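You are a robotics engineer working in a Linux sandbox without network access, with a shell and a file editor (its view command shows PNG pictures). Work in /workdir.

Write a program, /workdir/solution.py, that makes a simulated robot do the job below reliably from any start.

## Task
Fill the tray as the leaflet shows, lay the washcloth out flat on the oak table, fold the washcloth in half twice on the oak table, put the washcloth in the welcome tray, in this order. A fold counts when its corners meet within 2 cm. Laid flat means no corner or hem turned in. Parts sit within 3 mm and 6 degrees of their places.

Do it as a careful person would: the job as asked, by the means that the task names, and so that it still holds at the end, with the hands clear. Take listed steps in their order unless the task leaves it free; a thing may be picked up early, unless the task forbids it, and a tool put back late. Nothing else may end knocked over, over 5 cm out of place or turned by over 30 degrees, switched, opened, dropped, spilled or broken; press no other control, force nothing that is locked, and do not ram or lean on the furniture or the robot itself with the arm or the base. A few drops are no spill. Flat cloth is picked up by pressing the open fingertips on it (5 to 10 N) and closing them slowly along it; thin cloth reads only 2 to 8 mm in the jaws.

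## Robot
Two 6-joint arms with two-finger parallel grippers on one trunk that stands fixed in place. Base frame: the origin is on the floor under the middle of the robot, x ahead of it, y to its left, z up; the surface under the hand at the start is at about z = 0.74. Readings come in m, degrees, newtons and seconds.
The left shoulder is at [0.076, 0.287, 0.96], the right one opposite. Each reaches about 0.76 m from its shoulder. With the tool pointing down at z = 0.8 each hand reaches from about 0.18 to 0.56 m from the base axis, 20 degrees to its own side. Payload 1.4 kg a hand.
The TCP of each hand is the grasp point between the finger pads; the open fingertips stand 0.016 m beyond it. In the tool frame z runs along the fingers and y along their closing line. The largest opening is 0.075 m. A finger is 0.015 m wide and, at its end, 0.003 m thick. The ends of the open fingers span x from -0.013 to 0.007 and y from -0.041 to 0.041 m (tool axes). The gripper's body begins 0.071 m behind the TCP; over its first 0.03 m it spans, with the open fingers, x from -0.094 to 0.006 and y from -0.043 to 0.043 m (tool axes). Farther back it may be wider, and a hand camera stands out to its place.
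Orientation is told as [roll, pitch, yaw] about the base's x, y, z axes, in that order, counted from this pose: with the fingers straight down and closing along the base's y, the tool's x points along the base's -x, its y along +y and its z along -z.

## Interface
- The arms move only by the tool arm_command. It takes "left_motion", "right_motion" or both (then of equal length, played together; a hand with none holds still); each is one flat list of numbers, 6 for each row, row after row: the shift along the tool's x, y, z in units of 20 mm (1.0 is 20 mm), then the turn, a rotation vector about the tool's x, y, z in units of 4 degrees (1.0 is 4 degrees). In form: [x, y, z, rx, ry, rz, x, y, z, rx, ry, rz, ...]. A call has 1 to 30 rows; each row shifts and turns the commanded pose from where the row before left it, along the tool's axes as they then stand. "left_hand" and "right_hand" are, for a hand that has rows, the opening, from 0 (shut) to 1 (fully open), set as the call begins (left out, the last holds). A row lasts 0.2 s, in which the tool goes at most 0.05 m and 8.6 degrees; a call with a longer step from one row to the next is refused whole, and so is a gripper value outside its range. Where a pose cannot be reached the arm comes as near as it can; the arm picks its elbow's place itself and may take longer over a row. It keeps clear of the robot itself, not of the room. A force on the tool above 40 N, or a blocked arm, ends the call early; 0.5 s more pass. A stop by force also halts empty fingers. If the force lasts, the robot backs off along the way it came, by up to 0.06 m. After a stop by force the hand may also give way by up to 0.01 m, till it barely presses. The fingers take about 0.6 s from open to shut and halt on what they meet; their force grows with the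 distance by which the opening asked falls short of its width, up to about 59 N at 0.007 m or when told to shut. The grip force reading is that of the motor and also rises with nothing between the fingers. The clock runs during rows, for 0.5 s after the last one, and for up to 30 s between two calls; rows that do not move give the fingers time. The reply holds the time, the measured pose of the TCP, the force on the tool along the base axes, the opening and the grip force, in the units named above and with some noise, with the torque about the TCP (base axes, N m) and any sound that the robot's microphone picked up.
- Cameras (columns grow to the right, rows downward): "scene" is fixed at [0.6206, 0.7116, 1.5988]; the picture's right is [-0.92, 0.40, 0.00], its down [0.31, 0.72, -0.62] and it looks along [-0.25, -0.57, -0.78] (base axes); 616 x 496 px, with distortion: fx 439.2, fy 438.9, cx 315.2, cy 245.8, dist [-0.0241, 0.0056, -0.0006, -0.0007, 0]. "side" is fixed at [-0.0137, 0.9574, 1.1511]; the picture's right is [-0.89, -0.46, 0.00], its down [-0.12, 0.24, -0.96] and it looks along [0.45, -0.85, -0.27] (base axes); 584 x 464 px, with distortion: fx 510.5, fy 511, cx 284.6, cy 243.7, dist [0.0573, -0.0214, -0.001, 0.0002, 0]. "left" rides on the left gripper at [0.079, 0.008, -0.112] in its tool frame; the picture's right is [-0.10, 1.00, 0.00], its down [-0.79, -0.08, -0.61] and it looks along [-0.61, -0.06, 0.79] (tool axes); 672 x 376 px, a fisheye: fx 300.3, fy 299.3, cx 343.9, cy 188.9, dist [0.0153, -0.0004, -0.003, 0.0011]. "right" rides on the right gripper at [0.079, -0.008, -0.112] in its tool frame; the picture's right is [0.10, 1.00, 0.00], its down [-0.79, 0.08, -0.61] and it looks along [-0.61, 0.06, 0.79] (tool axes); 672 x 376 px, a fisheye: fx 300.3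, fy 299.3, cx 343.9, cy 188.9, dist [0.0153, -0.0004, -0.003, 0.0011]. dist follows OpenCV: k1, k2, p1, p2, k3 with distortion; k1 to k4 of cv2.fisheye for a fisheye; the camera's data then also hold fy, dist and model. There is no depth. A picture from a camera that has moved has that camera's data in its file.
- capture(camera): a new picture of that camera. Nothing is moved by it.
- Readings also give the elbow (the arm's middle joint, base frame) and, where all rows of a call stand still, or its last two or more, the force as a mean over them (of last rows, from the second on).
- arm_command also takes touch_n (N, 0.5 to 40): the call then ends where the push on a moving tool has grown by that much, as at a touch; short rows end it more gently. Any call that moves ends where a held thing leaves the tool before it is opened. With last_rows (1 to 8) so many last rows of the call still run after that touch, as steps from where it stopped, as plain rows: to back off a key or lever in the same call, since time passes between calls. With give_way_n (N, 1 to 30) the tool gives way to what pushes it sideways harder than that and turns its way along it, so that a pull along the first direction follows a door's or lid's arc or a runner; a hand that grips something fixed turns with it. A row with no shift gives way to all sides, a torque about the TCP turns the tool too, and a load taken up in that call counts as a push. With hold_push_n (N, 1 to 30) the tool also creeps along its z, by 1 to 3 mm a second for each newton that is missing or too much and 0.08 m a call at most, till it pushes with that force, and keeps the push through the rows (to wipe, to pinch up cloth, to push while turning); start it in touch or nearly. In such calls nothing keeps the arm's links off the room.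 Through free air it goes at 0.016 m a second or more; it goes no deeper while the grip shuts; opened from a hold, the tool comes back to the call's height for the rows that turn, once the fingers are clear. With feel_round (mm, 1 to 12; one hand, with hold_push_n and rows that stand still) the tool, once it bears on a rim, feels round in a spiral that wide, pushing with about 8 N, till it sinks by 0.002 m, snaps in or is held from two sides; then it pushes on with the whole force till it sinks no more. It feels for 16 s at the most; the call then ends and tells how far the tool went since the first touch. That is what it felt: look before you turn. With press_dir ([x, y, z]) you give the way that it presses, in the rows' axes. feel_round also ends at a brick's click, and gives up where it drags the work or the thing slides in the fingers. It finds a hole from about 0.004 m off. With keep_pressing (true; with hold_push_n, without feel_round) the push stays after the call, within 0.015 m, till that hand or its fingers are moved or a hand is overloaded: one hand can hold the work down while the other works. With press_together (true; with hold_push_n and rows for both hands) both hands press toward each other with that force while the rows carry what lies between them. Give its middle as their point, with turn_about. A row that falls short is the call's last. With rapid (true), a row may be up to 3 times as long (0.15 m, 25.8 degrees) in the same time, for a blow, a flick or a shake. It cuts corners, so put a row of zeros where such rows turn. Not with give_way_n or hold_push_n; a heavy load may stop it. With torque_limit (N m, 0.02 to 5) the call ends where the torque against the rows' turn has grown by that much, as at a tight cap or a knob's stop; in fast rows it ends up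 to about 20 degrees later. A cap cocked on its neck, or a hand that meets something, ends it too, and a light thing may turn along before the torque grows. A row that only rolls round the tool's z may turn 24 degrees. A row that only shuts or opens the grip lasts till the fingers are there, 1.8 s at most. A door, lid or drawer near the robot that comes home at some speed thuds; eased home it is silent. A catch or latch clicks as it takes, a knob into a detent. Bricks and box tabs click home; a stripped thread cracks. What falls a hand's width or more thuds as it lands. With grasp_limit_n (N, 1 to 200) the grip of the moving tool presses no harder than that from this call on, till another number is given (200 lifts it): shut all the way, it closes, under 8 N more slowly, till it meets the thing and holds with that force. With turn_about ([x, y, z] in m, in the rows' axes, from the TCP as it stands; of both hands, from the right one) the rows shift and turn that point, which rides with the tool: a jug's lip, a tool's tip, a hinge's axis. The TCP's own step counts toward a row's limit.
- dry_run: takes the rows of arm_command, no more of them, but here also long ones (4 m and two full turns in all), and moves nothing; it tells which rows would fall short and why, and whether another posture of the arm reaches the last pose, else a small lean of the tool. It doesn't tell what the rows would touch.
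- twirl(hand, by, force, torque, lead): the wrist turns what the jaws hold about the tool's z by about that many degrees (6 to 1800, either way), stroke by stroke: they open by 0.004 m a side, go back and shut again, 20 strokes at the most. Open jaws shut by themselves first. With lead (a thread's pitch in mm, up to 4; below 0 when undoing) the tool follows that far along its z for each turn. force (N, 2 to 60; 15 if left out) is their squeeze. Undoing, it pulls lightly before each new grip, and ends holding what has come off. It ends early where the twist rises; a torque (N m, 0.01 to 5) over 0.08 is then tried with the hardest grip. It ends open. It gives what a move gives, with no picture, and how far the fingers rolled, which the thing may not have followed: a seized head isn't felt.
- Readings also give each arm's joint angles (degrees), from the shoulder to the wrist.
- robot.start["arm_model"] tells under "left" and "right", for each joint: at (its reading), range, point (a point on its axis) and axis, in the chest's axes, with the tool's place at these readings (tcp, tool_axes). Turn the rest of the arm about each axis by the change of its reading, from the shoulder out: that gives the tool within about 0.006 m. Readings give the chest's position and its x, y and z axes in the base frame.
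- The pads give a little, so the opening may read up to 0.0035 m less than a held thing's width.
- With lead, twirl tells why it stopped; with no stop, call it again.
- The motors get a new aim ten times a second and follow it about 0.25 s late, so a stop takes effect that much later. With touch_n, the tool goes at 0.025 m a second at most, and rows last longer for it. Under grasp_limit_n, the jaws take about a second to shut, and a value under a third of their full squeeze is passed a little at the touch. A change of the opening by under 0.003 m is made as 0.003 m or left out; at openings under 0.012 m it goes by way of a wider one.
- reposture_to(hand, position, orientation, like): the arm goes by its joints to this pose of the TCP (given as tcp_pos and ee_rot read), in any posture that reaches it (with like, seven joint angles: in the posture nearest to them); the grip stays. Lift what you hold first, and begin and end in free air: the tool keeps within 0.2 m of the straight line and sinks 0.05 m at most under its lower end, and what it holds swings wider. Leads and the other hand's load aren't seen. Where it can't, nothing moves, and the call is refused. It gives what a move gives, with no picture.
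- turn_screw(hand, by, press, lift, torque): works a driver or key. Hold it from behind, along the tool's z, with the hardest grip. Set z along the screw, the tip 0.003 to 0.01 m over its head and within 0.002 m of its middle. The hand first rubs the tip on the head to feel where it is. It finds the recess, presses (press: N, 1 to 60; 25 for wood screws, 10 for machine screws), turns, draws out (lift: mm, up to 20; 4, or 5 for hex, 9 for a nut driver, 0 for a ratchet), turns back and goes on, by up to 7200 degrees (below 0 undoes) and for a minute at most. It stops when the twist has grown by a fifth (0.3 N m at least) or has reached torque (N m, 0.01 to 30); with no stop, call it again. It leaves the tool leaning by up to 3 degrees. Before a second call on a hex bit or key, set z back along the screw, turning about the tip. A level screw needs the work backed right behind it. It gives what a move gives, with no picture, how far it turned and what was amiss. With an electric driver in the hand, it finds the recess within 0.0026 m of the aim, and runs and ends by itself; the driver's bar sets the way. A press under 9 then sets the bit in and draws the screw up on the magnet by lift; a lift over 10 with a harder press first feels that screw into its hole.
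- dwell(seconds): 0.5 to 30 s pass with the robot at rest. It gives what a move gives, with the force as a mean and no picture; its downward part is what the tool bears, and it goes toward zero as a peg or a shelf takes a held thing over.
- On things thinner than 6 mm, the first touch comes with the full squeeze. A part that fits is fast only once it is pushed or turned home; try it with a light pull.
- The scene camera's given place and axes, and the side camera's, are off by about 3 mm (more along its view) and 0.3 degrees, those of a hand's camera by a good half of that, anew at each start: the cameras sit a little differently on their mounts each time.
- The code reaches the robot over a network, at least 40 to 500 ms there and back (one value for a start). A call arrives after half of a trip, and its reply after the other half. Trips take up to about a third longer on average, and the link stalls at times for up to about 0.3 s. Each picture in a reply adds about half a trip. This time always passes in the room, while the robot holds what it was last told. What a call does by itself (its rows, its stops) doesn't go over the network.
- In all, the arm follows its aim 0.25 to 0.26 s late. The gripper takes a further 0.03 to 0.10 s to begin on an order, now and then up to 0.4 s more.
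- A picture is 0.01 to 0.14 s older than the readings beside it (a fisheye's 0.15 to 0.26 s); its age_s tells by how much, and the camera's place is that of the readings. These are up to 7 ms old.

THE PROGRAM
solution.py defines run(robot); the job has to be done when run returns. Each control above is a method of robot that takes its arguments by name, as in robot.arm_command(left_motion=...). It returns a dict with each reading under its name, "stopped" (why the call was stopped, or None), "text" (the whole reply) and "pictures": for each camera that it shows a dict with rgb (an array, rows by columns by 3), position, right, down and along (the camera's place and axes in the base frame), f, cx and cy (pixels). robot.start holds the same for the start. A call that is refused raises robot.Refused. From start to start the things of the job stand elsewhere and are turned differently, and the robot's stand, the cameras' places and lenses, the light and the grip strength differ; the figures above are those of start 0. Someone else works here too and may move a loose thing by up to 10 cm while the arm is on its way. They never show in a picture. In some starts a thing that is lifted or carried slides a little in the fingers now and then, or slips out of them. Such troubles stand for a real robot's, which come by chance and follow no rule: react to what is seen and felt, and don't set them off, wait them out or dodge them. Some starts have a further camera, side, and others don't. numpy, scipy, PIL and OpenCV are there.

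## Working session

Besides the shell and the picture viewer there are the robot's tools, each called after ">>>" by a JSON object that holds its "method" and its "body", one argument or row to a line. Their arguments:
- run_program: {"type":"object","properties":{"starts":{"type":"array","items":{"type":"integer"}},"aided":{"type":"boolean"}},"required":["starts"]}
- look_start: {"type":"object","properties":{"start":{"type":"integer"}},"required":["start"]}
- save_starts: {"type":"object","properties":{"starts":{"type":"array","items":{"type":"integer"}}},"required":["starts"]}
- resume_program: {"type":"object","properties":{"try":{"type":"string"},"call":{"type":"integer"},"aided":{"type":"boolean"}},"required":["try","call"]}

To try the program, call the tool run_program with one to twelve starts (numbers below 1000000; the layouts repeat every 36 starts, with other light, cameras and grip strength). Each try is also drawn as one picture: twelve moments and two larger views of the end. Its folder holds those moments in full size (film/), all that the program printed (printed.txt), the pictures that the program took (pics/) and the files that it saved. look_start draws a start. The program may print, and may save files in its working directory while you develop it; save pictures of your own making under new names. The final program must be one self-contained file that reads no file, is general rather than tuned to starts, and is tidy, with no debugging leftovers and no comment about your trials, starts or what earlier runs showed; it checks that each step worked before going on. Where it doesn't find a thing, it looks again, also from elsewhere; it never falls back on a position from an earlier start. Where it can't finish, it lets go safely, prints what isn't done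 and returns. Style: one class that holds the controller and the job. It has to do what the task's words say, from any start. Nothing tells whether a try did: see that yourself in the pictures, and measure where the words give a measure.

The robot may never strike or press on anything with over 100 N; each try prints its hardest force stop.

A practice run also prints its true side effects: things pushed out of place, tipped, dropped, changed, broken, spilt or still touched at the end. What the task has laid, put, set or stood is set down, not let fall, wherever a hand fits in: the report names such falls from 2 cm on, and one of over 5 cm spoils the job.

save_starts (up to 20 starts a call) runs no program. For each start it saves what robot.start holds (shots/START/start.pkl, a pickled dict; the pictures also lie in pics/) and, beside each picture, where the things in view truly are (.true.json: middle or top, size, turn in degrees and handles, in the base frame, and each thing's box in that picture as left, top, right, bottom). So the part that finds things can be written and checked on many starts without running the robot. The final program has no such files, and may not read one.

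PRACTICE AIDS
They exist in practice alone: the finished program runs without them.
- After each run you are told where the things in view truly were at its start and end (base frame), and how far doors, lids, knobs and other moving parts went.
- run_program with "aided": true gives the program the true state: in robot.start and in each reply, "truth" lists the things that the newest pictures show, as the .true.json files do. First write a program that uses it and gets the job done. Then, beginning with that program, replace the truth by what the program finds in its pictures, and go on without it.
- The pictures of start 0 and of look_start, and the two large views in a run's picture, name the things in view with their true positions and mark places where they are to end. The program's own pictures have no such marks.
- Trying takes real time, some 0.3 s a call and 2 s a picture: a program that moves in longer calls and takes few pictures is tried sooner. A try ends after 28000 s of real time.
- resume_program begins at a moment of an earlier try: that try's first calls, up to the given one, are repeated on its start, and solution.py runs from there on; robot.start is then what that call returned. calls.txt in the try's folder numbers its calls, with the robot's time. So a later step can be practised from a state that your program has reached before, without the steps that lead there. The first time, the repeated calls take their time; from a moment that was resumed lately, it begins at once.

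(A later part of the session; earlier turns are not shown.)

```bash
cd /workdir/dev; wc -l src/*.py devtools.py exp/*.py; cat src/a_head.py src/b_arm.py
```

```text
   167 src/a_head.py
   206 src/b_arm.py
   259 src/c_sight.py
   220 src/d_plan.py
    13 src/e_reach.py
   239 src/f_find.py
   544 src/g_parts.py
   396 src/h_cloth.py
   175 devtools.py
    32 exp/c1.py
    26 exp/c2.py
    13 exp/c3.py
    23 exp/cloth.py
    21 exp/f1.py
    38 exp/f2.py
    25 exp/i1.py
     3 exp/lib.py
    24 exp/look1.py
    16 exp/p1.py
    30 exp/p2.py
    18 exp/parts.py
    22 exp/probe.py
    16 exp/s1.py
  2526 total
"""Fill the welcome tray as its leaflet shows, then flatten, fold and stow the washcloth."""
import itertools

import cv2
import numpy as np
from scipy import ndimage, optimize
from scipy.spatial.transform import Rotation

HANDS = ("left", "right")
OTHER = {"left": "right", "right": "left"}
JOINTS = [0, 1, 3, 4, 5, 6]          # the six real joints among the seven readings
STIFFNESS = np.array([80.0, 80, 80, 10, 10, 10])  # of the joints, N m per radian
UP = np.array([0.0, 0.0, 1.0])
TABLE = 0.74                         # height of the table top
CLUTTER = 0.085                      # nothing loose on it stands higher
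JAW = 0.075                          # largest opening
PLATE = (0.16, 0.433, 0.861)         # front, half width and top of the plate that carries the arms
TIP = 0.016                          # fingertips beyond the TCP
RELEASE = 0.004                      # how far each finger opens to let a part go
VASE_HEIGHT = 0.048
CLOTH = 0.297                        # side of the washcloth
STEP = 0.002                         # fineness of its outlines
MARKED = 0.5                         # how much a mark stands out from its rim at the least, as a logarithm
SURE, FAIR = 0.5, 0.3                # how well an outline has to match when found and when followed

# The tray, in its own frame: origin under its middle, x toward the row of holes.
TRAY_HALF = (0.150, 0.105)
TRAY_TOP = 0.022
BAY = (-0.047, 0.0965, 0.0987)       # x of the middle, half sizes
BAY_FLOOR = 0.006
RECESS = (0.0746, 0.0169, 0.0267)
HOLE_X, HOLE_R = 0.122, 0.0151
HOLE_Y = (0.0700, 0.0231, -0.0238, -0.0701)

# What an arm's readings may be off by: joint zeros, give under gravity, play, base and hand offsets.
FLAW_MEAN = np.r_[np.zeros(6), 0.001, 0.0003, 0.012, 0.012, 0.002, 0.001, 0, 0, -0.005, 0, -0.014, np.zeros(6)]
FLAW_SPREAD = np.r_[0.015, 0.015, 0.015, 0.045, 0.035, 0.04, 0.0003, 0.0005, 0.006, 0.006, 0.002, 0.001,
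                    0.012, 0.005, 0.004, 0.005, 0.007, 0.0015, 0.0015, 0.002, 0.003, 0.003, 0.003]

# The hand's shape in its tool frame: points on a finger (y from its pad) and balls (x, y, z, radius).
FINGER = np.array([[0, 0, 0.016], [0, 0.003, 0.016], [0.007, 0.004, 0.009], [-0.013, 0.003, 0.007], [0.008, 0, -0.005],
                   [0.008, 0.007, -0.02], [-0.012, 0.006, -0.01], [-0.033, 0.005, -0.02], [-0.033, 0, -0.02],
                   [0.009, 0.016, -0.043], [-0.02, 0.01, -0.04], [-0.05, 0.008, -0.043], [0.01, 0.026, -0.066],
                   [-0.03, 0.02, -0.066], [-0.07, 0.015, -0.066]])
BALLS = np.array([[x, y, -0.089, 0.02] for x in (-0.076, -0.044, -0.012) for y in (-0.025, 0, 0.025)]
                 + [[-0.044, 0, -0.13, 0.035], [-0.044, 0, -0.17, 0.042], [0.01, 0, -0.125, 0.012],
                    [0.045, 0, -0.125, 0.012], [0.09, 0, -0.122, 0.025]])
GUARD = 0.004 + np.repeat([0, 0.027, 0.01, 0, -0.008], [30, 9, 2, 3, 5])  # what the robot keeps between these and its body


def turn(vector):
    """Rotation matrix (or matrices) of a rotation vector in radians."""
    return Rotation.from_rotvec(vector).as_matrix()


def twist(matrix):
    """Rotation vector of a rotation matrix."""
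    return Rotation.from_matrix(matrix).as_rotvec()


def facing(yaw, pitch=0.0, roll=0.0):
    """Tool axes for angles in degrees; a pitch below zero points the fingers forward."""
    angles = np.stack(np.broadcast_arrays(roll, pitch, yaw), -1)
    return Rotation.from_euler("xyz", angles, degrees=True).as_matrix() * [-1, 1, -1]


def unit(vector):
    vector = np.asarray(vector, float)
    return vector / (np.linalg.norm(vector, axis=-1, keepdims=True) + 1e-12)


def size(vector):
    return np.linalg.norm(vector, axis=-1)


def heading(vector):
    """Direction of a vector in the table's plane, in degrees."""
    return np.degrees(np.arctan2(vector[1], vector[0]))


def toward(degrees):
    """Level unit vector of a heading."""
    angle = np.radians(degrees)
    return np.stack([np.cos(angle), np.sin(angle), 0 * angle], -1)


def wrap(degrees, period=360):
    return (degrees + period / 2) % period - period / 2


def spot(xy, z):
    return np.array([xy[0], xy[1], z])


def ramp(value, low, high):
    return np.clip((value - low) / (high - low), 0, 1)


def enclosed(outline):
    """Area inside a level outline, above zero if it runs counterclockwise."""
    x, y = outline[:, 0], outline[:, 1]
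    return (x @ np.roll(y, -1) - y @ np.roll(x, -1)) / 2


def shape(profile, balls, grip, square=False, crown=None, mark=None):
    """A mesh of stacked rings from rows (z, half length, half width, tinted up to the next row), all in mm.

    balls cover the part; grip is the height at which it is held; crown is the radius and the heights of an
    untinted head that may hide the rest; mark is the height and radius of a round spot on top, and the tint it lacks.
    """
    rows = np.concatenate([np.linspace(a, [*b[:3], a[3]], int(size(np.subtract(a, b)[:3]) / 6) + 1, endpoint=False)
                           for a, b in zip(profile, profile[1:])] + [profile[-1:]])
    circle = toward(np.arange(32) * 11.25)
    ring = np.clip(circle * 2 ** 0.5, -1, 1) if square else circle
    mesh = ring * rows[:, None, [1, 2, 0]] + rows[:, :1, None] * UP
    head = None if crown is None else np.concatenate([circle * crown[0] + z * UP for z in crown[1:]]) / 1000
    return dict(mesh=mesh / 1000, tinted=rows[:-1, 3] > 0, balls=np.array(balls) / 1000, grip=grip / 1000,
                crown=head, square=square, mark=mark and (mark[0] / 1000, mark[1] / 1000, mark[2]))


FLASK = shape([(0, 0, 0, 1), (0, 14.5, 14.5, 1), (0.6, 15, 15, 1), (22.4, 15, 15, 0), (47, 15, 15, 1), (56, 15, 15, 1),
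               (61, 12.8, 12.8, 1), (64, 9.5, 9.5, 0)],
              [(0, 0, 12, 15), (0, 0, 30, 15), (0, 0, 48, 15), (0, 0, 69, 10)], 48, crown=(9.5, 64, 78))
VASE = shape([(0, 0, 0, 1), (0, 12.5, 12.5, 1), (2.5, 15, 15, 1), (48, 15, 15, 1), (48, 0, 0, 1)],
             [(0, 0, 12, 15), (0, 0, 34, 15)], 37, mark=(48, 4.8, 2))
FLOWER = shape([(0, 0, 0, 1), (0, 2.5, 2.5, 1), (51, 2.5, 2.5, 1), (54, 5.5, 5.5, 1), (62, 5.5, 5.5, 0)],
               [(0, 0, 5, 4), (0, 0, 20, 4), (0, 0, 35, 4), (0, 0, 60, 20)], 64, crown=(18, 62, 66), mark=(64.5, 3.1, 1))
SOAP = shape([(0, 0, 0, 1), (0, 23.5, 13.5, 1), (2.5, 25.7, 15.7, 1), (21.5, 25.7, 15.7, 1), (24, 23.5, 13.5, 1), (24, 0, 0, 1)],
             [(-11, 0, 8, 18), (11, 0, 8, 18)], 17, square=True)
BLOCK = shape([(0, 0, 0, 1), (0, 22, 22, 1), (28, 22, 22, 1), (28, 0, 0, 1)],
              [(x, y, 14, 14) for x in (-10, 10) for y in (-10, 10)], 20, square=True, mark=(28, 3, 2))

# Each part with the mix of redness, blueness and brightness that sets it off, and its seat in the tray.
PARTS = {
    "yellow flask": dict(FLASK, mix=(-0.5, -1, 0), seat=(HOLE_X, HOLE_Y[0], BAY_FLOOR), rim=TRAY_TOP),
    "pink flask": dict(FLASK, mix=(1, 1, 0), seat=(HOLE_X, HOLE_Y[1], BAY_FLOOR), rim=TRAY_TOP),
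    "blue flask": dict(FLASK, mix=(-1, 0.6, -0.2), seat=(HOLE_X, HOLE_Y[2], BAY_FLOOR), rim=TRAY_TOP),
    "vase": dict(VASE, mix=(-0.8, 0, -0.6), seat=(HOLE_X, HOLE_Y[3], BAY_FLOOR), rim=TRAY_TOP),
    "flower": dict(FLOWER, mix=(-1, -0.4, 0), seat=(HOLE_X, HOLE_Y[3], BAY_FLOOR + 0.012), rim=BAY_FLOOR + VASE_HEIGHT),
    "soap": dict(SOAP, mix=(-1.5, -1, 0), seat=(RECESS[0], 0, 0.012), rim=TRAY_TOP),
    "block": dict(BLOCK, mix=None),
}


class Housekeeper:
    """Controller of the two arms, their sight, and the job."""

    def __init__(self, robot):
        self.robot = robot
        self.now = robot.start
        self.arm = {h: self.read_arm(h) for h in HANDS}
        self.flaw = {h: FLAW_MEAN.copy() for h in HANDS}
        self.aim = {h: self.reading(h) for h in HANDS}
        self.mount = {h: self.read_mount(h) for h in HANDS}
        self.dice = np.random.default_rng(0)
        self.last_moved = None
        self.busy = set()
        self.shunned = {hand: [] for hand in HANDS}
        self.backdrop = 1.0
        self.tray = None
        self.sightings = []
        self.things = {}
        self.oak = {}
        self.seated = []
        self.load = None
        self.clues = []
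        self.patience = 12

    # ------------------------------------------------------------------ kinematics

    def read_arm(self, hand):
        """Link lengths and joint ranges from the robot's description of an arm."""
        model = self.robot.start["arm_model"][hand]
        chest = np.array(self.robot.start["chest position"])
        at = np.radians(model["at"])[JOINTS]
        point = np.array(model["point"])[JOINTS] + chest
        roll_axis = unit(model["axis"][6])
        wrist = point[5] + roll_axis * ((point[4] - point[5]) @ roll_axis)
        forearm = point[3] - point[2]
        return dict(
            side=1 if hand == "right" else -1, range=np.radians(model["range"])[JOINTS],
            base=spot(point[0], point[1, 2]), lead=size(point[1, :2] - point[0, :2]),
            upper=size(point[2] - point[1]), fore=size(forearm), link=size(wrist - point[3]),
            kink=at[1] + at[2] - np.arctan2(size(forearm[:2]), forearm[2]),
            wrist=np.array(model["tool_axes"]) @ (wrist - chest - model["tcp"]))

    def read_mount(self, hand):
        """Place and axes of a hand's camera in its tool frame."""
        picture = self.robot.start["pictures"][hand]
        place, axes = self.reading(hand)
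        return axes.T @ (picture["position"] - place), axes.T @ self.given_axes(picture)

    def reading(self, hand):
        roll, pitch, yaw = self.now[hand + "_ee_rot"]
        return np.array(self.now[hand + "_tcp_pos"]), facing(yaw, pitch, roll)

    def chain(self, hand, q):
        """Tool place, tool axes and the points shoulder, elbow, forearm's end and wrist."""
        arm = self.arm[hand]
        q = np.moveaxis(np.asarray(q), -1, 0)[..., None]
        swing = np.degrees(arm["side"] * q[0, ..., 0])
        out, across = toward(swing), toward(swing + 90)
        slope = q[1] + q[2] + q[3]
        shoulder = arm["base"] + arm["lead"] * out
        elbow = shoulder + arm["upper"] * (np.sin(q[1]) * out + np.cos(q[1]) * UP)
        bend = q[1] + q[2] - arm["kink"]
        end = elbow + arm["fore"] * (np.sin(bend) * out + np.cos(bend) * UP)
        link = np.sin(slope) * out + np.cos(slope) * UP
        back = np.cos(slope) * out - np.sin(slope) * UP
        lean, roll = arm["side"] * (np.pi / 2 - q[4]), arm["side"] * q[5]
        beside = np.cos(lean) * across - np.sin(lean) * link
        axes = np.stack([np.cos(roll) * back + np.sin(roll) * beside, np.cos(roll) * beside - np.sin(roll) * back,
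                         np.cos(lean) * link + np.sin(lean) * across], -1)
        wrist = end + arm["link"] * link
        return wrist - axes @ arm["wrist"], axes, (shoulder, elbow, end, wrist), (out, across, back)

    def solve(self, hand, place, axes):
        """Joint angles for tool poses; the elbow is left straight where a pose is too far."""
        arm = self.arm[hand]
        reach = place + axes @ arm["wrist"] - arm["base"]
        swing = np.arctan2(reach[..., 1], reach[..., 0])
        out, across = toward(np.degrees(swing)), toward(np.degrees(swing) + 90)
        along = axes[..., 2]
        slope = np.arctan2((along * out).sum(-1), along[..., 2]) % (2 * np.pi)
        r = size(reach[..., :2]) - arm["lead"] - arm["link"] * np.sin(slope)
        z = reach[..., 2] - arm["link"] * np.cos(slope)
        upper, fore = arm["upper"], arm["fore"]
        bend = np.arccos(np.clip((r * r + z * z - upper ** 2 - fore ** 2) / (2 * upper * fore), -1, 1))
        lift = np.arctan2(r, z) - np.arctan2(fore * np.sin(bend), upper + fore * np.cos(bend))
        ahead = np.sin(slope)[..., None] * UP - np.cos(slope)[..., None] * out
        lean = np.arcsin(np.clip((along * across).sum(-1), -1, 1))
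        roll = np.arctan2((axes[..., 1] * ahead).sum(-1), -(axes[..., 0] * ahead).sum(-1))
        side = arm["side"]
        return np.stack([side * swing, lift, bend + arm["kink"], slope - lift - bend - arm["kink"],
                         np.pi / 2 - side * lean, side * roll], -1)

    def slack(self, hand, q):
        """Degrees to the nearest joint limit or to a straight elbow."""
        arm = self.arm[hand]
        room = np.minimum(q - arm["range"][:, 0], arm["range"][:, 1] - q).min(-1)
        return np.degrees(np.minimum(room, (q[..., 2] - arm["kink"] - 0.1) / 2))

    def within_range(self, hand, q):
        low, high = self.arm[hand]["range"].T
        return np.clip(q, np.maximum(low + 0.005, np.where(np.arange(6) == 2, self.arm[hand]["kink"] + 0.11, -9)), high - 0.005)

    def give(self, hand, q, flaw):
        """How far each joint truly stands from its reading."""
        place, axes, (shoulder, elbow, end, wrist), (out, across, back) = self.chain(hand, q)
        grip = place + axes @ [-0.035, 0, -0.1]
        masses = [(1.47, (shoulder + elbow) / 2), (0.98, (elbow + end) / 2), (0.87, (end + 3 * wrist) / 4), (0.75, grip)]
        load = [9.8 * sum(m * ((c - pivot) * out).sum(-1) for m, c in masses[k:])
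                for k, pivot in enumerate((shoulder, elbow, end))]
        load.append(self.arm[hand]["side"] * (back * np.cross(grip - wrist, -7.35 * UP)).sum(-1))
        load = np.stack(load, -1)
        error = np.zeros(np.shape(q)) + flaw[:6]
        error[..., 1:5] += flaw[6:10] * load
        error[..., 3:5] += flaw[10:12] * np.tanh(load[..., 2:] / 0.05)
        return error

    def true_pose(self, hand, q, flaw=None):
        """Where the tool truly is at these joint readings."""
        flaw = self.flaw[hand] if flaw is None else flaw
        place, axes = self.chain(hand, q + self.give(hand, q, flaw))[:2]
        base, tilt = self.arm[hand]["base"], turn([flaw[15], flaw[16], 0])
        return (place + axes @ flaw[17:20] - base) @ tilt.T + base + flaw[12:15], tilt @ axes @ turn(flaw[20:23])

    def joints_for(self, hand, place, axes):
        """Joint readings at which the tool truly has this pose."""
        flaw = self.flaw[hand]
        base, tilt = self.arm[hand]["base"], turn([flaw[15], flaw[16], 0])
        axes = tilt.T @ axes @ turn(flaw[20:23]).T
        q = self.solve(hand, (place - base - flaw[12:15]) @ tilt + base - axes @ flaw[17:20], axes)
        readings = q - self.give(hand, q - flaw[:6], flaw)
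        straight = q[..., 2] < self.arm[hand]["kink"] + 0.02
        readings[..., 2] = np.where(straight, self.arm[hand]["kink"], readings[..., 2])
        return readings

    def joints(self, hand):
        return self.solve(hand, *self.reading(hand))

    def pose(self, hand):
        """True pose of the tool now."""
        return self.true_pose(hand, self.joints(hand))

    def goal(self, hand):
        """True pose that the tool is commanded to."""
        return self.true_pose(hand, self.solve(hand, *self.aim[hand]))

    def width(self, hand):
        return self.now[hand + "_gripper_width"]

    # ------------------------------------------------------------------ motion

    def play(self, tracks, grip=None, **options):
        """Run joint tracks of one or both hands as rows; returns why it stopped early, if it did."""
        count = max(len(track) for track in tracks.values())
        poses = {}
        for hand, track in tracks.items():
            self.last_moved = hand
            track = np.concatenate([track] + [track[-1:]] * (count - len(track)))
            if self.slack(hand, track[-1]) < 0:
                raise RuntimeError(f"a pose is beyond the {hand} arm")
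            poses[hand] = list(zip(*self.chain(hand, track)[:2]))
        for hand, width in (grip or {}).items():
            options[hand + "_hand"] = float(np.clip(width / JAW, 0, 1))
        for first in range(0, count, 30):
            for hand in tracks:
                rows = []
                for place, axes in poses[hand][first:first + 30]:
                    was, old = self.aim[hand]
                    rows += [*(old.T @ (place - was) / 0.02), *(np.degrees(twist(old.T @ axes)) / 4)]
                    self.aim[hand] = place, axes
                options[hand + "_motion"] = [round(float(value), 5) for value in rows]
            self.now = self.robot.arm_command(**options)
            why = self.now["stopped"] or next((text for key, text in self.now.items() if "out of reach" in key), None)
            for hand in tracks:
                if any(key.startswith(hand + " hand out of reach") for key in self.now):
                    self.shunned[hand].append(self.solve(hand, *self.aim[hand]))
                if why:
                    self.aim[hand] = self.reading(hand)
            if why:
                return why
        return None

    def lines(self, paths, step=0.03):
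        """Joint tracks that take one or both tools, in step, on straight lines through true poses."""
        was = {hand: self.goal(hand) for hand in paths}
        tracks = {hand: [] for hand in paths}
        for leg in zip(*paths.values()):
            shifts = {hand: (np.asarray(place, float) - was[hand][0], twist(was[hand][1].T @ (was[hand][1] if axes is None else axes)))
                      for hand, (place, axes) in zip(paths, leg)}
            count = max(max(size(shift) / step, np.degrees(size(spin)) / min(7.5, 400 * step)) for shift, spin in shifts.values())
            share = np.linspace(0, 1, int(count) + 2)[1:, None]
            for hand, (shift, spin) in shifts.items():
                places, turns = was[hand][0] + share * shift, was[hand][1] @ turn(share * spin)
                tracks[hand].append(self.within_range(hand, self.joints_for(hand, places, turns)))
                if size(self.true_pose(hand, tracks[hand][-1])[0] - places).max() > 0.012:
                    raise RuntimeError(f"a straight move is beyond the {hand} arm")
                was[hand] = places[-1], turns[-1]
        return {hand: np.concatenate(track) for hand, track in tracks.items()}

    def glide(self, paths, step=0.03, grip=None, rest=0, **options):
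        """Straight moves of one or both tools through lists of true poses."""
        tracks = self.lines(paths, step)
        for hand, track in tracks.items():
            tracks[hand] = np.concatenate([track] + [track[-1:]] * rest)
        return self.play(tracks, None if grip is None else dict.fromkeys(paths, grip), **options)

    def move(self, hand, place, axes=None, step=0.03, **options):
        return self.glide({hand: [(place, axes)]}, step, **options)

    def hold_still(self, hands, rows=1, width=None, **options):
        """Rows without a move, for the jaws or for pressing."""
        tracks = {hand: np.array([self.solve(hand, *self.aim[hand])] * rows) for hand in hands}
        return self.play(tracks, None if width is None else dict.fromkeys(hands, width), **options)

    def settle(self, hand, place, axes, within=0.0007, tries=5):
        """Shift the command until the tool is read to be at a place in spite of the joints' friction."""
        for _ in range(tries):
            miss = place - self.pose(hand)[0]
            if size(miss[:2]) < within and abs(miss[2]) < 2.5 * within:
                return
            aim = self.goal(hand)[0]
            if size(aim + miss - place) > 0.012:
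                return
            self.steer(hand, [(aim + 0.4 * miss, axes), (aim + 0.8 * miss, axes)])

    def steer(self, hand, path, step=0.03, **options):
        """Straight moves of one tool, which nothing is expected to stop."""
        why = self.glide({hand: path}, step, **options)
        if why:
            raise RuntimeError(f"the {hand} arm was stopped: {why}")
```

```bash
cd /workdir/dev; cat src/h_cloth.py; cat exp/cloth.py exp/lib.py
```

```text
    # ------------------------------------------------------------------ seeing the cloth

    def footprint(self, views, middle, half, height=0.004):
        """The cloth's outline near a spot, counterclockwise in even steps, and where the pictures cut it off; None if it is not there."""
        grid = self.level_grid(np.subtract(middle[:2], half), np.add(middle[:2], half), TABLE + height, STEP)
        votes, seen = np.zeros((2,) + grid.shape[:2])
        for view in views:
            pixels = self.project(view, grid)
            weight = (self.sample(view["free"], pixels) > 0.99) * unit(view["place"] - grid)[..., 2] ** 16
            votes += weight * self.sample(self.likeness(view, "cloth"), pixels)
            seen += weight
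        mask = ndimage.gaussian_filter(votes / (seen + 1e-12), 0.6) > 0.5
        contours = cv2.findContours(np.uint8(ndimage.binary_closing(mask, iterations=2) | mask), cv2.RETR_EXTERNAL, cv2.CHAIN_APPROX_NONE)[0]
        contour = max(contours, key=cv2.contourArea, default=None)
        if contour is None or cv2.contourArea(contour) * STEP ** 2 < 0.001:
            return None, None
        j, i = contour[:, 0].T
        points = np.c_[ndimage.gaussian_filter1d(grid[i, j], 1, axis=0, mode="wrap"), ~ndimage.binary_erosion(seen > 1e-9, iterations=2)[i, j]]
        points = points if enclosed(points) > 0 else points[::-1]
        run = np.cumsum(size((points - np.roll(points, 1, 0))[:, :2]))
        points = np.stack([np.interp(np.arange(0, run[-1], STEP), run, column, period=run[-1]) for column in points.T], 1)
        return points[:, :3], points[:, 3] > 0

    def see_cloth(self, about, height=0.004):
        """The whole outline of the cloth, from as many pictures as it takes, beginning with these points."""
        views, places = [], [self.patch(self.site + [x, y, 0], 0.17) for x, y in ((0, 0), (0, 0.22), (0, -0.25), (0.2, 0))]
        for _ in range(8):
            views.append(self.observe(HANDS, about, 0.34, 0, views, 0.2))
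            views = [view for view in views if view is not None]
            outline, cut = self.footprint(views, self.site, 0.55, height)
            if outline is not None and not cut.any():
                self.cloth_views = views
                return outline
            if outline is not None:
                about = np.r_[self.patch(outline[cut][cut.sum() // 2], 0.06), outline[cut][::10]]
            elif places:
                about = places.pop(0)
        raise RuntimeError("the washcloth is not to be seen")

    @staticmethod
    def tips(outline, cut=None):
        """The corners of an outline: index, point, angle and inward heading."""
        count = round(0.022 / STEP)
        before, after = (heading((np.roll(outline, shift, 0) - outline).T) for shift in (count, -count))
        angle = (before - after) % 360
        sharpest = (angle == ndimage.minimum_filter1d(angle, count + 1, mode="wrap")) & (angle < 140)
        if cut is not None:
            sharpest &= ~ndimage.maximum_filter1d(cut, count + 1, mode="wrap")
        return [dict(index=k, point=outline[k], angle=angle[k], inward=after[k] + angle[k] / 2) for k in np.flatnonzero(sharpest)]

    @staticmethod
    def between(outline, one, two):
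        """The stretch of an outline from one corner to another."""
        return np.roll(outline, -one["index"], 0)[:(two["index"] - one["index"]) % len(outline) + 1]

    def hems(self, outline):
        """Pairs of corners, with how unlike the ends of one whole hem they look."""
        pairs = []
        for one, two in itertools.permutations(self.tips(outline), 2):
            arc = self.between(outline, one, two)
            if size(arc[-1] - arc[0]) > 0.1:
                courses = np.unwrap(heading((arc[10:] - arc[:-10]).T), period=360)
                dents = np.clip(-np.diff(courses[::8]), 0, None).sum()
                blunt = sum(max(tip["angle"] - 95, 0) / 20 + max(70 - tip["angle"], 0) / 60 for tip in (one, two))
                pairs.append((abs(len(arc) * STEP - CLOTH) / 0.04 + dents / 50 + np.ptp(courses) / 100 + blunt, one, two))
        return sorted(pairs, key=lambda pair: pair[0])

    def square(self, outline):
        """The corners of a cloth that lies flat, from the near left one on counterclockwise; None if it does not."""
        tips = [tip for tip in self.tips(outline) if tip["angle"] < 115]
        if len(tips) != 4 or enclosed(outline) < 0.93 * CLOTH ** 2:
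            return None
        for one, two in zip(tips, tips[1:] + tips[:1]):
            arc = self.between(outline, one, two)
            if size(arc[-1] - arc[0]) < CLOTH - 0.02 or abs((arc - arc[0]) @ np.cross(UP, unit(arc[-1] - arc[0]))).max() > 0.014:
                return None
        corners = np.array([tip["point"] - 0.002 * toward(tip["inward"]) for tip in tips])
        return np.roll(corners, -(corners[:, 0] - corners[:, 1]).argmin(), 0)

    def hem(self, view, point, out, reach=0.035):
        """How far beyond a point the cloth ends in a level direction; None if a picture does not show it."""
        offsets = np.arange(-reach, reach, 0.001)
        lines = point + offsets[:, None, None] * out + np.linspace(-0.008, 0.008, 5)[:, None] * np.cross(UP, out)
        pixels = self.project(view, lines)
        like, free = self.sample(self.likeness(view, "cloth"), pixels) > 0.5, self.sample(view["free"], pixels) > 0.99
        ends = ndimage.binary_erosion(free, np.ones((5, 1)))[:-1] & like[:-1] & ~like[1:]
        found = [offsets[np.flatnonzero(column)[-1]] + 0.0005 for column in ends.T if column.any()]
        return np.median(found) if len(found) > 2 else None

    def corner(self, view, guess, one, two, reach=0.035):
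        """Where a picture shows the corner whose hems face these two ways; None if it does not."""
        for _ in range(2):
            for out, other in ((one, two), (two, one)):
                beyond = self.hem(view, guess - 0.025 * other, out, reach)
                if beyond is None:
                    return None
                guess = guess + beyond * out
        return guess

    def find_site(self, views):
        """Choose where the cloth is to be spread: beside the tray, just inside the table's near edge."""
        grid = self.level_grid((0.13, self.tray[1] - 0.2), (self.tray[0] - 0.12, self.tray[1] + 0.45), TABLE, STEP)
        rises, seen = np.zeros((2, len(grid) - 2))
        for view in views:
            pixels = self.project(view, grid)
            free = self.sample(view["free"], pixels) > 0.99
            bright, free = self.sample(self.tints(view), pixels)[..., 2], free[2:] & free[:-2]
            rises += (np.clip(bright[2:] - bright[:-2], -0.3, 0.3) * free).sum(1)
            seen += free.sum(1)
        self.edge = grid[(rises / (seen + 100)).argmax() + 1, 0, 0]
        self.site = np.array([max(self.edge + 0.028, 0.225) + CLOTH / 2, max(self.tray[1] + 0.29, 0.03), TABLE])

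    # ------------------------------------------------------------------ handling the cloth

    def pinches(self, hand, point, across, opening, skews=(0,)):
        """Ways to pinch at a spot with the jaws closing about along a heading: yaws, tool axes and costs, the best first."""
        side, skew, pitch = (np.ravel(axis) for axis in np.meshgrid((90, -90), skews, np.arange(-45, 41, 5)))
        out = heading(point - self.arm[hand]["base"])
        yaws = out + wrap(across + side + skew - out)
        tools = facing(yaws, pitch)
        costs = self.strain(hand, spot(point, self.floor(point) + 0.004) - TIP * tools[..., 2], tools, np.full(len(yaws), opening), ())
        costs += abs(skew) / 30 + abs(pitch + 5) / 30
        order = [k for k in np.argsort(costs) if np.isfinite(costs[k]) and point[0] - abs(tools[k, 0, 1]) * opening / 2 > self.edge + 0.005]
        return yaws[order], tools[order], costs[order]

    def by_tips(self, hand, point, tool, ease=True):
        """The tool pose that brings the fingertips to a point."""
        tool = self.eased(hand, point - TIP * tool[:, 2], tool) if ease else tool
        return point - TIP * tool[:, 2], tool

    def hover(self, plans, opening):
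        """Bring hands over the spots of their plans, and look."""
        for hand in HANDS:
            if hand not in plans:
                self.park(hand)
        try:
            for hand, (point, tool) in plans.items():
                self.travel(hand, self.joints_for(hand, *self.clear_pose(hand, point - TIP * tool[:, 2], tool)), opening)
                self.busy.add(hand)
        finally:
            self.busy.clear()
        return {hand: self.look(hand) for hand in plans}

    def haul(self, paths, step=0.025, **options):
        """Straight moves with cloth in the jaws."""
        why = self.glide(paths, step, **options)
        if why or min(self.width(hand) for hand in paths) < 0.001:
            raise RuntimeError(f"the washcloth is no longer held as it was: {why}")

    def pinch(self, plans, height=0.002):
        """Press the open fingertips on the cloth, shut them and lift a little."""
        poses = {hand: self.by_tips(hand, spot(point, self.floor(point) + height), tool, False) for hand, (point, tool) in plans.items()}
        if self.glide({hand: [(place + rise * UP, tool) for rise in (0.04, 0.012)] for hand, (place, tool) in poses.items()}, 0.02):
            raise RuntimeError("the hands cannot get down to the washcloth")
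        rests = {hand: self.joints_for(hand, *pose) for hand, pose in poses.items()}
        self.play({hand: q + np.outer((0, 0.5, 1, 1), self.bearing(hand, q, -8 * UP) - q) for hand, q in rests.items()})
        self.hold_still(list(plans), 2, 0.0, grasp_limit_n=200)
        self.play({hand: self.joints_for(hand, place + np.outer((0, 0.008, 0.016, 0.016), UP), np.array([tool] * 4))
                   for hand, (place, tool) in poses.items()})
        self.say("pinched", [self.width(hand) * 1000 for hand in plans])
        if min(self.width(hand) for hand in plans) < 0.001:
            raise RuntimeError("the fingers have not caught the washcloth")

    def let_go(self, hands, opening, sweep=np.zeros(3)):
        """Open the jaws, draw them off the cloth and take the hands up."""
        self.hold_still(hands, 1, opening)
        ends = {hand: (self.goal(hand)[0] + sweep, self.goal(hand)[1]) for hand in hands}
        self.glide({hand: [end, self.clear_pose(hand, *end)] for hand, end in ends.items()}, 0.015)

    def abandon_cloth(self):
        """After a mishap: lower whatever part of the cloth is still held, and let go."""
        holding = [hand for hand in HANDS if 0.001 < self.width(hand) < 0.02]
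        for hand in HANDS:
            if hand not in holding:
                self.hold_still([hand], 1, 0.06)
                self.rise(hand)
        if holding:
            paths = {}
            for hand in holding:
                place, tool = self.goal(hand)
                paths[hand] = [self.by_tips(hand, spot(place, self.floor(place) + 0.012), tool)]
            self.glide(paths, 0.02)
            self.let_go(holding, 0.06)

    def span(self, pose):
        """Distance between the two hands' fingertips, as they stand or as commanded."""
        left, right = (place + TIP * tool[:, 2] for place, tool in map(pose, HANDS))
        return size(left - right)

    def plan_spread(self, one, two):
        """The easiest way to take a hem by its two corners and bring it square before the robot; None if there is none."""
        chord, best = heading(two["point"] - one["point"]), dict(cost=np.inf)
        for hands, square in ((HANDS, -90), (HANDS[::-1], 90)):
            swing, options = wrap(square - chord), {}
            for hand, tip, diagonal in zip(hands, (one, two), (45, 135)):
                point = tip["point"] + 0.022 * toward(tip["inward"])
                spin = swing + wrap(chord + diagonal - tip["inward"])
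                yaws, tools, costs = self.pinches(hand, point, tip["inward"] + 90, 0.06, range(-60, 61, 15))
                end = self.site + [np.sign(square) * 0.13, -0.125 * self.arm[hand]["side"], 0]
                out = heading(end - self.arm[hand]["base"])
                costs = costs + np.clip(abs(yaws + spin - out) - 80, 0, None) / 15
                order = np.argsort(costs)[:25]
                q = self.joints_for(hand, spot(point, TABLE) - TIP * tools[order, :, 2], tools[order])
                options[hand] = [dict(tip=tip, point=point, tool=tools[k], yaw=yaws[k], end=out + np.clip(yaws[k] + spin - out, -80, 80),
                                      cost=costs[k], body=self.body(hand, posture, 0.06)) for k, posture in zip(order, q)]
            for left, right in itertools.product(options["left"], options["right"]) if abs(swing) < 110 else ():
                cost = left["cost"] + right["cost"] + abs(swing) / 90
                if cost < best["cost"] and self.apart(left["body"], right["body"]) > 0.06:
                    best = dict(cost=cost, left=left, right=right, way=np.sign(square))
        return best if "way" in best else None

    def spread(self, plan):
        """Lift the cloth by two corners, pull the hem between them straight, and lay the cloth out while drawing it along."""
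        views = self.hover({hand: (plan[hand]["point"], plan[hand]["tool"]) for hand in HANDS}, 0.06)
        points = {}
        for hand, view in views.items():
            known = plan[hand]["tip"]
            outline, cut = self.footprint([view], known["point"], 0.09, 0.008)
            tips = [] if outline is None else self.tips(outline, cut)
            tip = min(tips, key=lambda tip: size(tip["point"] - known["point"]) + abs(wrap(tip["inward"] - known["inward"])) / 3000, default=None)
            if tip is None or size(tip["point"] - known["point"]) > 0.03:
                raise RuntimeError("the washcloth's corner is not where it was")
            points[hand] = tip["point"] + 0.022 * toward(tip["inward"])
        self.pinch({hand: (points[hand], plan[hand]["tool"]) for hand in HANDS})
        first, line = (points["left"] + points["right"]) / 2, points["left"] - points["right"]

        def poses(stations):
            """Paths through stations (middle, gap, share of the turn)."""
            return {hand: [self.by_tips(hand, middle - self.arm[hand]["side"] * gap / 2 * toward(90 + (1 - share) * wrap(heading(line) - 90)),
                                        facing(plan[hand]["yaw"] + share * (plan[hand]["end"] - plan[hand]["yaw"]), -10))
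                           for middle, gap, share in stations] for hand in HANDS}

        top, gap = np.array([0.38, self.site[1], TABLE + 0.33]), min(size(line), 0.22)
        self.haul(poses([(spot(first + share * (top - first), TABLE + height), size(line) + share * (gap - size(line)), share)
                         for share, height in ((0, 0.07), (0.3, 0.16), (0.65, 0.25), (1, 0.33))]))
        while gap < 0.42 and self.span(self.goal) - self.span(self.pose) < 0.012:
            gap += 0.02
            self.haul(poses([(top, gap, 1)]), 0.01, rest=1)
        gap = self.span(self.pose) - 0.002
        self.say("taut", gap)
        way = plan["way"]
        stations = [(self.site + [way * along, 0, height], gap, 1) for along, height in (
            (-0.15, 0.31), (-0.125, 0.275), (-0.055, 0.215), (0.065, 0.115), (0.115, 0.045), (0.132, 0.008))]
        self.haul(poses(stations[:1]), 0.02, rest=4)
        self.haul(poses(stations[1:]))
        self.let_go(HANDS, 0.06)

    def drag(self, point, across, shift, height=0.02):
        """Pinch the cloth with one hand and draw it along the table; False if no hand can."""
        options = []
        for hand in HANDS:
            yaws, tools, costs = self.pinches(hand, point, across, 0.06, range(-75, 76, 15))
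            options += [(costs[0] + 8 * size((point + shift - self.arm[hand]["base"])[:2]), hand, tools[0])] if len(costs) else []
        if options:
            _, hand, tool = min(options, key=lambda option: option[0])
            self.hover({hand: (point, tool)}, 0.06)
            self.pinch({hand: (point, tool)}, 0.004)
            self.haul({hand: [self.by_tips(hand, spot(point + share * shift, TABLE + rise), tool)
                              for share, rise in ((0, 0.03), (0.2, height), (0.6, height / 2 + 0.01), (1, 0.012))]})
            self.let_go([hand], 0.06)
        return bool(options)

    def nudge(self, outline, shift):
        """Draw the cloth along by its foremost part."""
        middle = outline.mean(0)
        for k in np.argsort(-(outline @ unit(shift)))[:120:10]:
            point = outline[k] + 0.03 * unit(middle - outline[k])
            if self.drag(point, heading(shift), shift):
                return

    def flatten(self):
        """Lay the cloth out flat at its site; returns its corners."""
        about, nudged = self.patch(self.site, 0.17), False
        for attempt in range(self.patience):
            outline = self.see_cloth(about)
            corners, about = self.square(outline), self.patch(self.site, 0.17)
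            self.report("seen", outline, corners is not None)
            if corners is not None and corners[:, 0].min() > self.edge + 0.003 and abs(heading(corners[3] - corners[0])) < 20:
                return corners
            try:
                hems = [(cost + self.dice.uniform(0, 0.3 * attempt), one, two) for cost, one, two in self.hems(outline)]
                plans = [(cost, self.plan_spread(one, two)) for cost, one, two in hems[:6]]
                cost, plan = min(((cost + plan["cost"] / 6, plan) for cost, plan in plans if plan), key=lambda pair: pair[0], default=(np.inf, None))
                self.say("hems", [(round(c, 1), p and round(p["cost"], 1)) for c, p in plans])
                shift = self.site + [0.02, 0, 0] - spot((outline.min(0) + outline.max(0)) / 2, TABLE)
                if not nudged and size(shift) > 0.03 and hems and not plans[0][1]:
                    nudged = True
                    self.say("nudge", shift)
                    self.nudge(outline, shift)
                elif plan:
                    nudged = False
                    self.say("spread", plan["way"], [(plan[h]["tip"]["point"][:2].round(3), round(plan[h]["yaw"]), round(plan[h]["end"])) for h in HANDS])
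                    self.spread(plan)
                else:
                    point = outline[self.dice.integers(len(outline))]
                    point = point + 0.02 * unit(outline.mean(0) - point)
                    self.drag(point, heading(outline.mean(0) - point), self.site + [0, 0.14, 0] - spot(point, TABLE), 0.35)
            except RuntimeError as trouble:
                self.say(trouble)
                self.abandon_cloth()
        raise RuntimeError("the washcloth does not lie flat")

    def fold_over(self, corners):
        """Fold the flat cloth's near hem onto its far one, with a hand at each corner."""
        ahead, left = unit(corners[2:].sum(0) - corners[:2].sum(0)), unit(corners[0] - corners[1])
        near, far, out = dict(zip(HANDS, corners[:2])), dict(zip(HANDS, corners[:1:-1])), dict(zip(HANDS, (left, -left)))
        back, yaws, plans = np.cross(UP, left), {hand: heading(left) - 90 + 90 * self.arm[hand]["side"] for hand in HANDS}, {}
        for hand in HANDS:
            point = near[hand] - 0.017 * back - 0.018 * out[hand]
            options = [tool for yaw, tool, _ in zip(*self.pinches(hand, point, heading(back), 0.048, (0, -15, 15))) if abs(yaw - yaws[hand]) < 20]
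            if not options:
                raise RuntimeError("the washcloth's near corners are out of reach")
            plans[hand] = point, options[0]
        for hand, view in self.hover(plans, 0.048).items():
            found = self.corner(view, near[hand], back, out[hand], 0.02)
            if found is None:
                raise RuntimeError("the washcloth's corner is not where it was")
            plans[hand] = found - 0.017 * back - 0.018 * out[hand], plans[hand][1]
        self.pinch(plans)
        self.report("pinched")
        pull = np.clip(plans["left"][0][0] / 2 + plans["right"][0][0] / 2 - 0.26, 0, None) * ahead
        ends = {hand: far[hand] - pull - 0.048 * ahead - 0.018 * out[hand] for hand in HANDS}

        def path(stations):
            return {hand: [self.by_tips(hand, spot(plans[hand][0] - pull + share * (ends[hand] - plans[hand][0] + pull), TABLE + height),
                                        facing(yaws[hand], -5)) for share, height in stations] for hand in HANDS}

        self.haul(path(((0, 0.025), (0.1, 0.05), (0.3, 0.085), (0.5, 0.1), (0.7, 0.085))), 0.02)
        for hand in HANDS:
            found = self.corner(self.look(hand), far[hand] - pull - 0.013 * ahead, ahead, out[hand])
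            self.say("far corner", hand, found)
            if found is not None:
                ends[hand] = found - 0.035 * ahead - 0.018 * out[hand]
        spare = size(ends["left"] - ends["right"]) - size(plans["left"][0] - plans["right"][0])
        ends = {hand: ends[hand] - spare / 2 * out[hand] for hand in HANDS}
        self.haul(path(((0.9, 0.05), (1, 0.025), (1, 0.014))), 0.015)
        self.report("over")
        self.let_go(HANDS, 0.04, 0.04 * ahead + 0.02 * UP)

    def box(self, outline):
        """Middle, forward and leftward directions and half sizes of the rectangle round an outline."""
        middle, _, angle = cv2.minAreaRect(np.float32(outline[:, :2]))
        ahead = toward(wrap(angle, 90))
        left = np.cross(UP, ahead)
        return spot(middle, TABLE), ahead, left, np.ptp(outline @ ahead) / 2, np.ptp(outline @ left) / 2

    def fold_across(self, outline):
        """Fold the right end of the once folded cloth onto its left end."""
        middle, ahead, left, depth, length = self.box(outline)
        hand, point = "left", middle - (length - 0.019) * left + 0.008 * UP
        options = [tool for yaw, tool, _ in zip(*self.pinches(hand, point, heading(left), 0.054)) if abs(yaw) < 90]
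        if not options:
            raise RuntimeError("the washcloth's end is out of reach")
        beyond = self.hem(self.hover({hand: (point, options[0])}, 0.054)[hand], point - 0.019 * left, -left, 0.02)
        if beyond is None:
            raise RuntimeError("the washcloth's end is not where it was")
        point = point - beyond * left
        self.pinch({hand: (point, options[0])}, 0.003)
        self.report("pinched")
        end = middle + (length - 0.036) * left

        def path(stations):
            return {hand: [self.by_tips(hand, spot(point + share * (end - point), TABLE + height), facing(heading(ahead), -5, -roll))
                           for share, height, roll in stations]}

        self.haul(path(((0.1, 0.045, 0), (0.3, 0.085, 8), (0.5, 0.1, 16), (0.7, 0.085, 28))), 0.02)
        found = self.corner(self.look(hand), middle + length * left + depth * ahead + 0.008 * UP, ahead, left)
        self.say("far corner", found)
        if found is not None:
            end = found - depth * ahead - 0.036 * left
        self.haul(path(((0.9, 0.058, 40), (1, 0.034, 40), (1, 0.024, 40))), 0.015)
        self.report("over")
        self.let_go([hand], 0.04, 0.04 * left + 0.02 * UP)

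    def stow(self, outline):
        """Take the folded cloth by its closed fold and draw it into the tray's bay."""
        middle, ahead, left, depth, length = self.box(outline)
        point, bay = middle - (length - 0.02) * left + 0.012 * UP, self.tray_points([BAY[0], 0, BAY_FLOOR])
        options = [(cost + 8 * size((bay - self.arm[hand]["base"])[:2]), hand, yaw, tool) for hand in HANDS
                   for yaw, tool, cost in zip(*self.pinches(hand, point, heading(left), JAW, (0, -15, 15))) if abs(yaw) < 90]
        if not options:
            raise RuntimeError("the washcloth's fold is out of reach")
        _, hand, yaw, tool = min(options, key=lambda option: option[0])
        beyond = self.hem(self.hover({hand: (point, tool)}, JAW)[hand], point - 0.02 * left, -left, 0.02)
        if beyond is None:
            raise RuntimeError("the washcloth's fold is not where it was")
        point = point - beyond * left
        self.pinch({hand: (point, tool)}, 0.006)
        self.report("pinched")
        frame, square = turn([0, 0, self.tray[2]]), facing(np.degrees(self.tray[2]), -5)
        stations = [point + [-0.02, -0.03, 0.04]] + [bay + frame @ [0, y, z] for y, z in (
            (0.17, 0.08), (0.06, 0.08), (0, 0.06), (-0.04, 0.03), (-0.045, 0.008))]
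        self.haul({hand: [self.by_tips(hand, station, square) for station in stations]}, 0.015)
        self.report("in")
        self.let_go([hand], 0.06)
def experiment(H):
    H.tag = "cal"
    H.patience = 5
    views = H.get_bearings()
    H.tag = "survey"
    H.survey(views)
    H.find_site(views)
    H.say("edge", H.edge, H.edge - H.tray[0], H.site)
    H.tag = "flatten"
    corners = H.flatten()
    print("flat", H.spy.truth["washcloth"]["lies_open"], "t", H.now["t"])
    H.tag = "fold1"
    H.fold_over(corners)
    outline = H.see_cloth(H.patch((0.43, H.site[1]), (0.1, 0.17)), 0.008)
    H.report("fold1", outline, H.box(outline)[3:]); print("fold1", spread_of(H)[:2])
    H.tag = "fold2"
    H.fold_across(outline)
    outline = H.see_cloth(H.patch((0.43, H.site[1] + 0.07), 0.1), 0.012)
    H.report("fold2", outline, H.box(outline)[3:]); print("fold2", spread_of(H))
    H.tag = "stow"
    H.stow(outline)
    outline = H.see_cloth(H.patch(H.tray_points([BAY[0], 0, 0]), 0.11), 0.018)
    H.report("stowed", outline, H.box(outline)[3:]); print("stowed", spread_of(H))
def spread_of(H):
    C = H.corners()[:, :2]
    return (np.sort(size(C[:, None] - C)[np.triu_indices(4, 1)]) * 1000).round().astype(int)
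```

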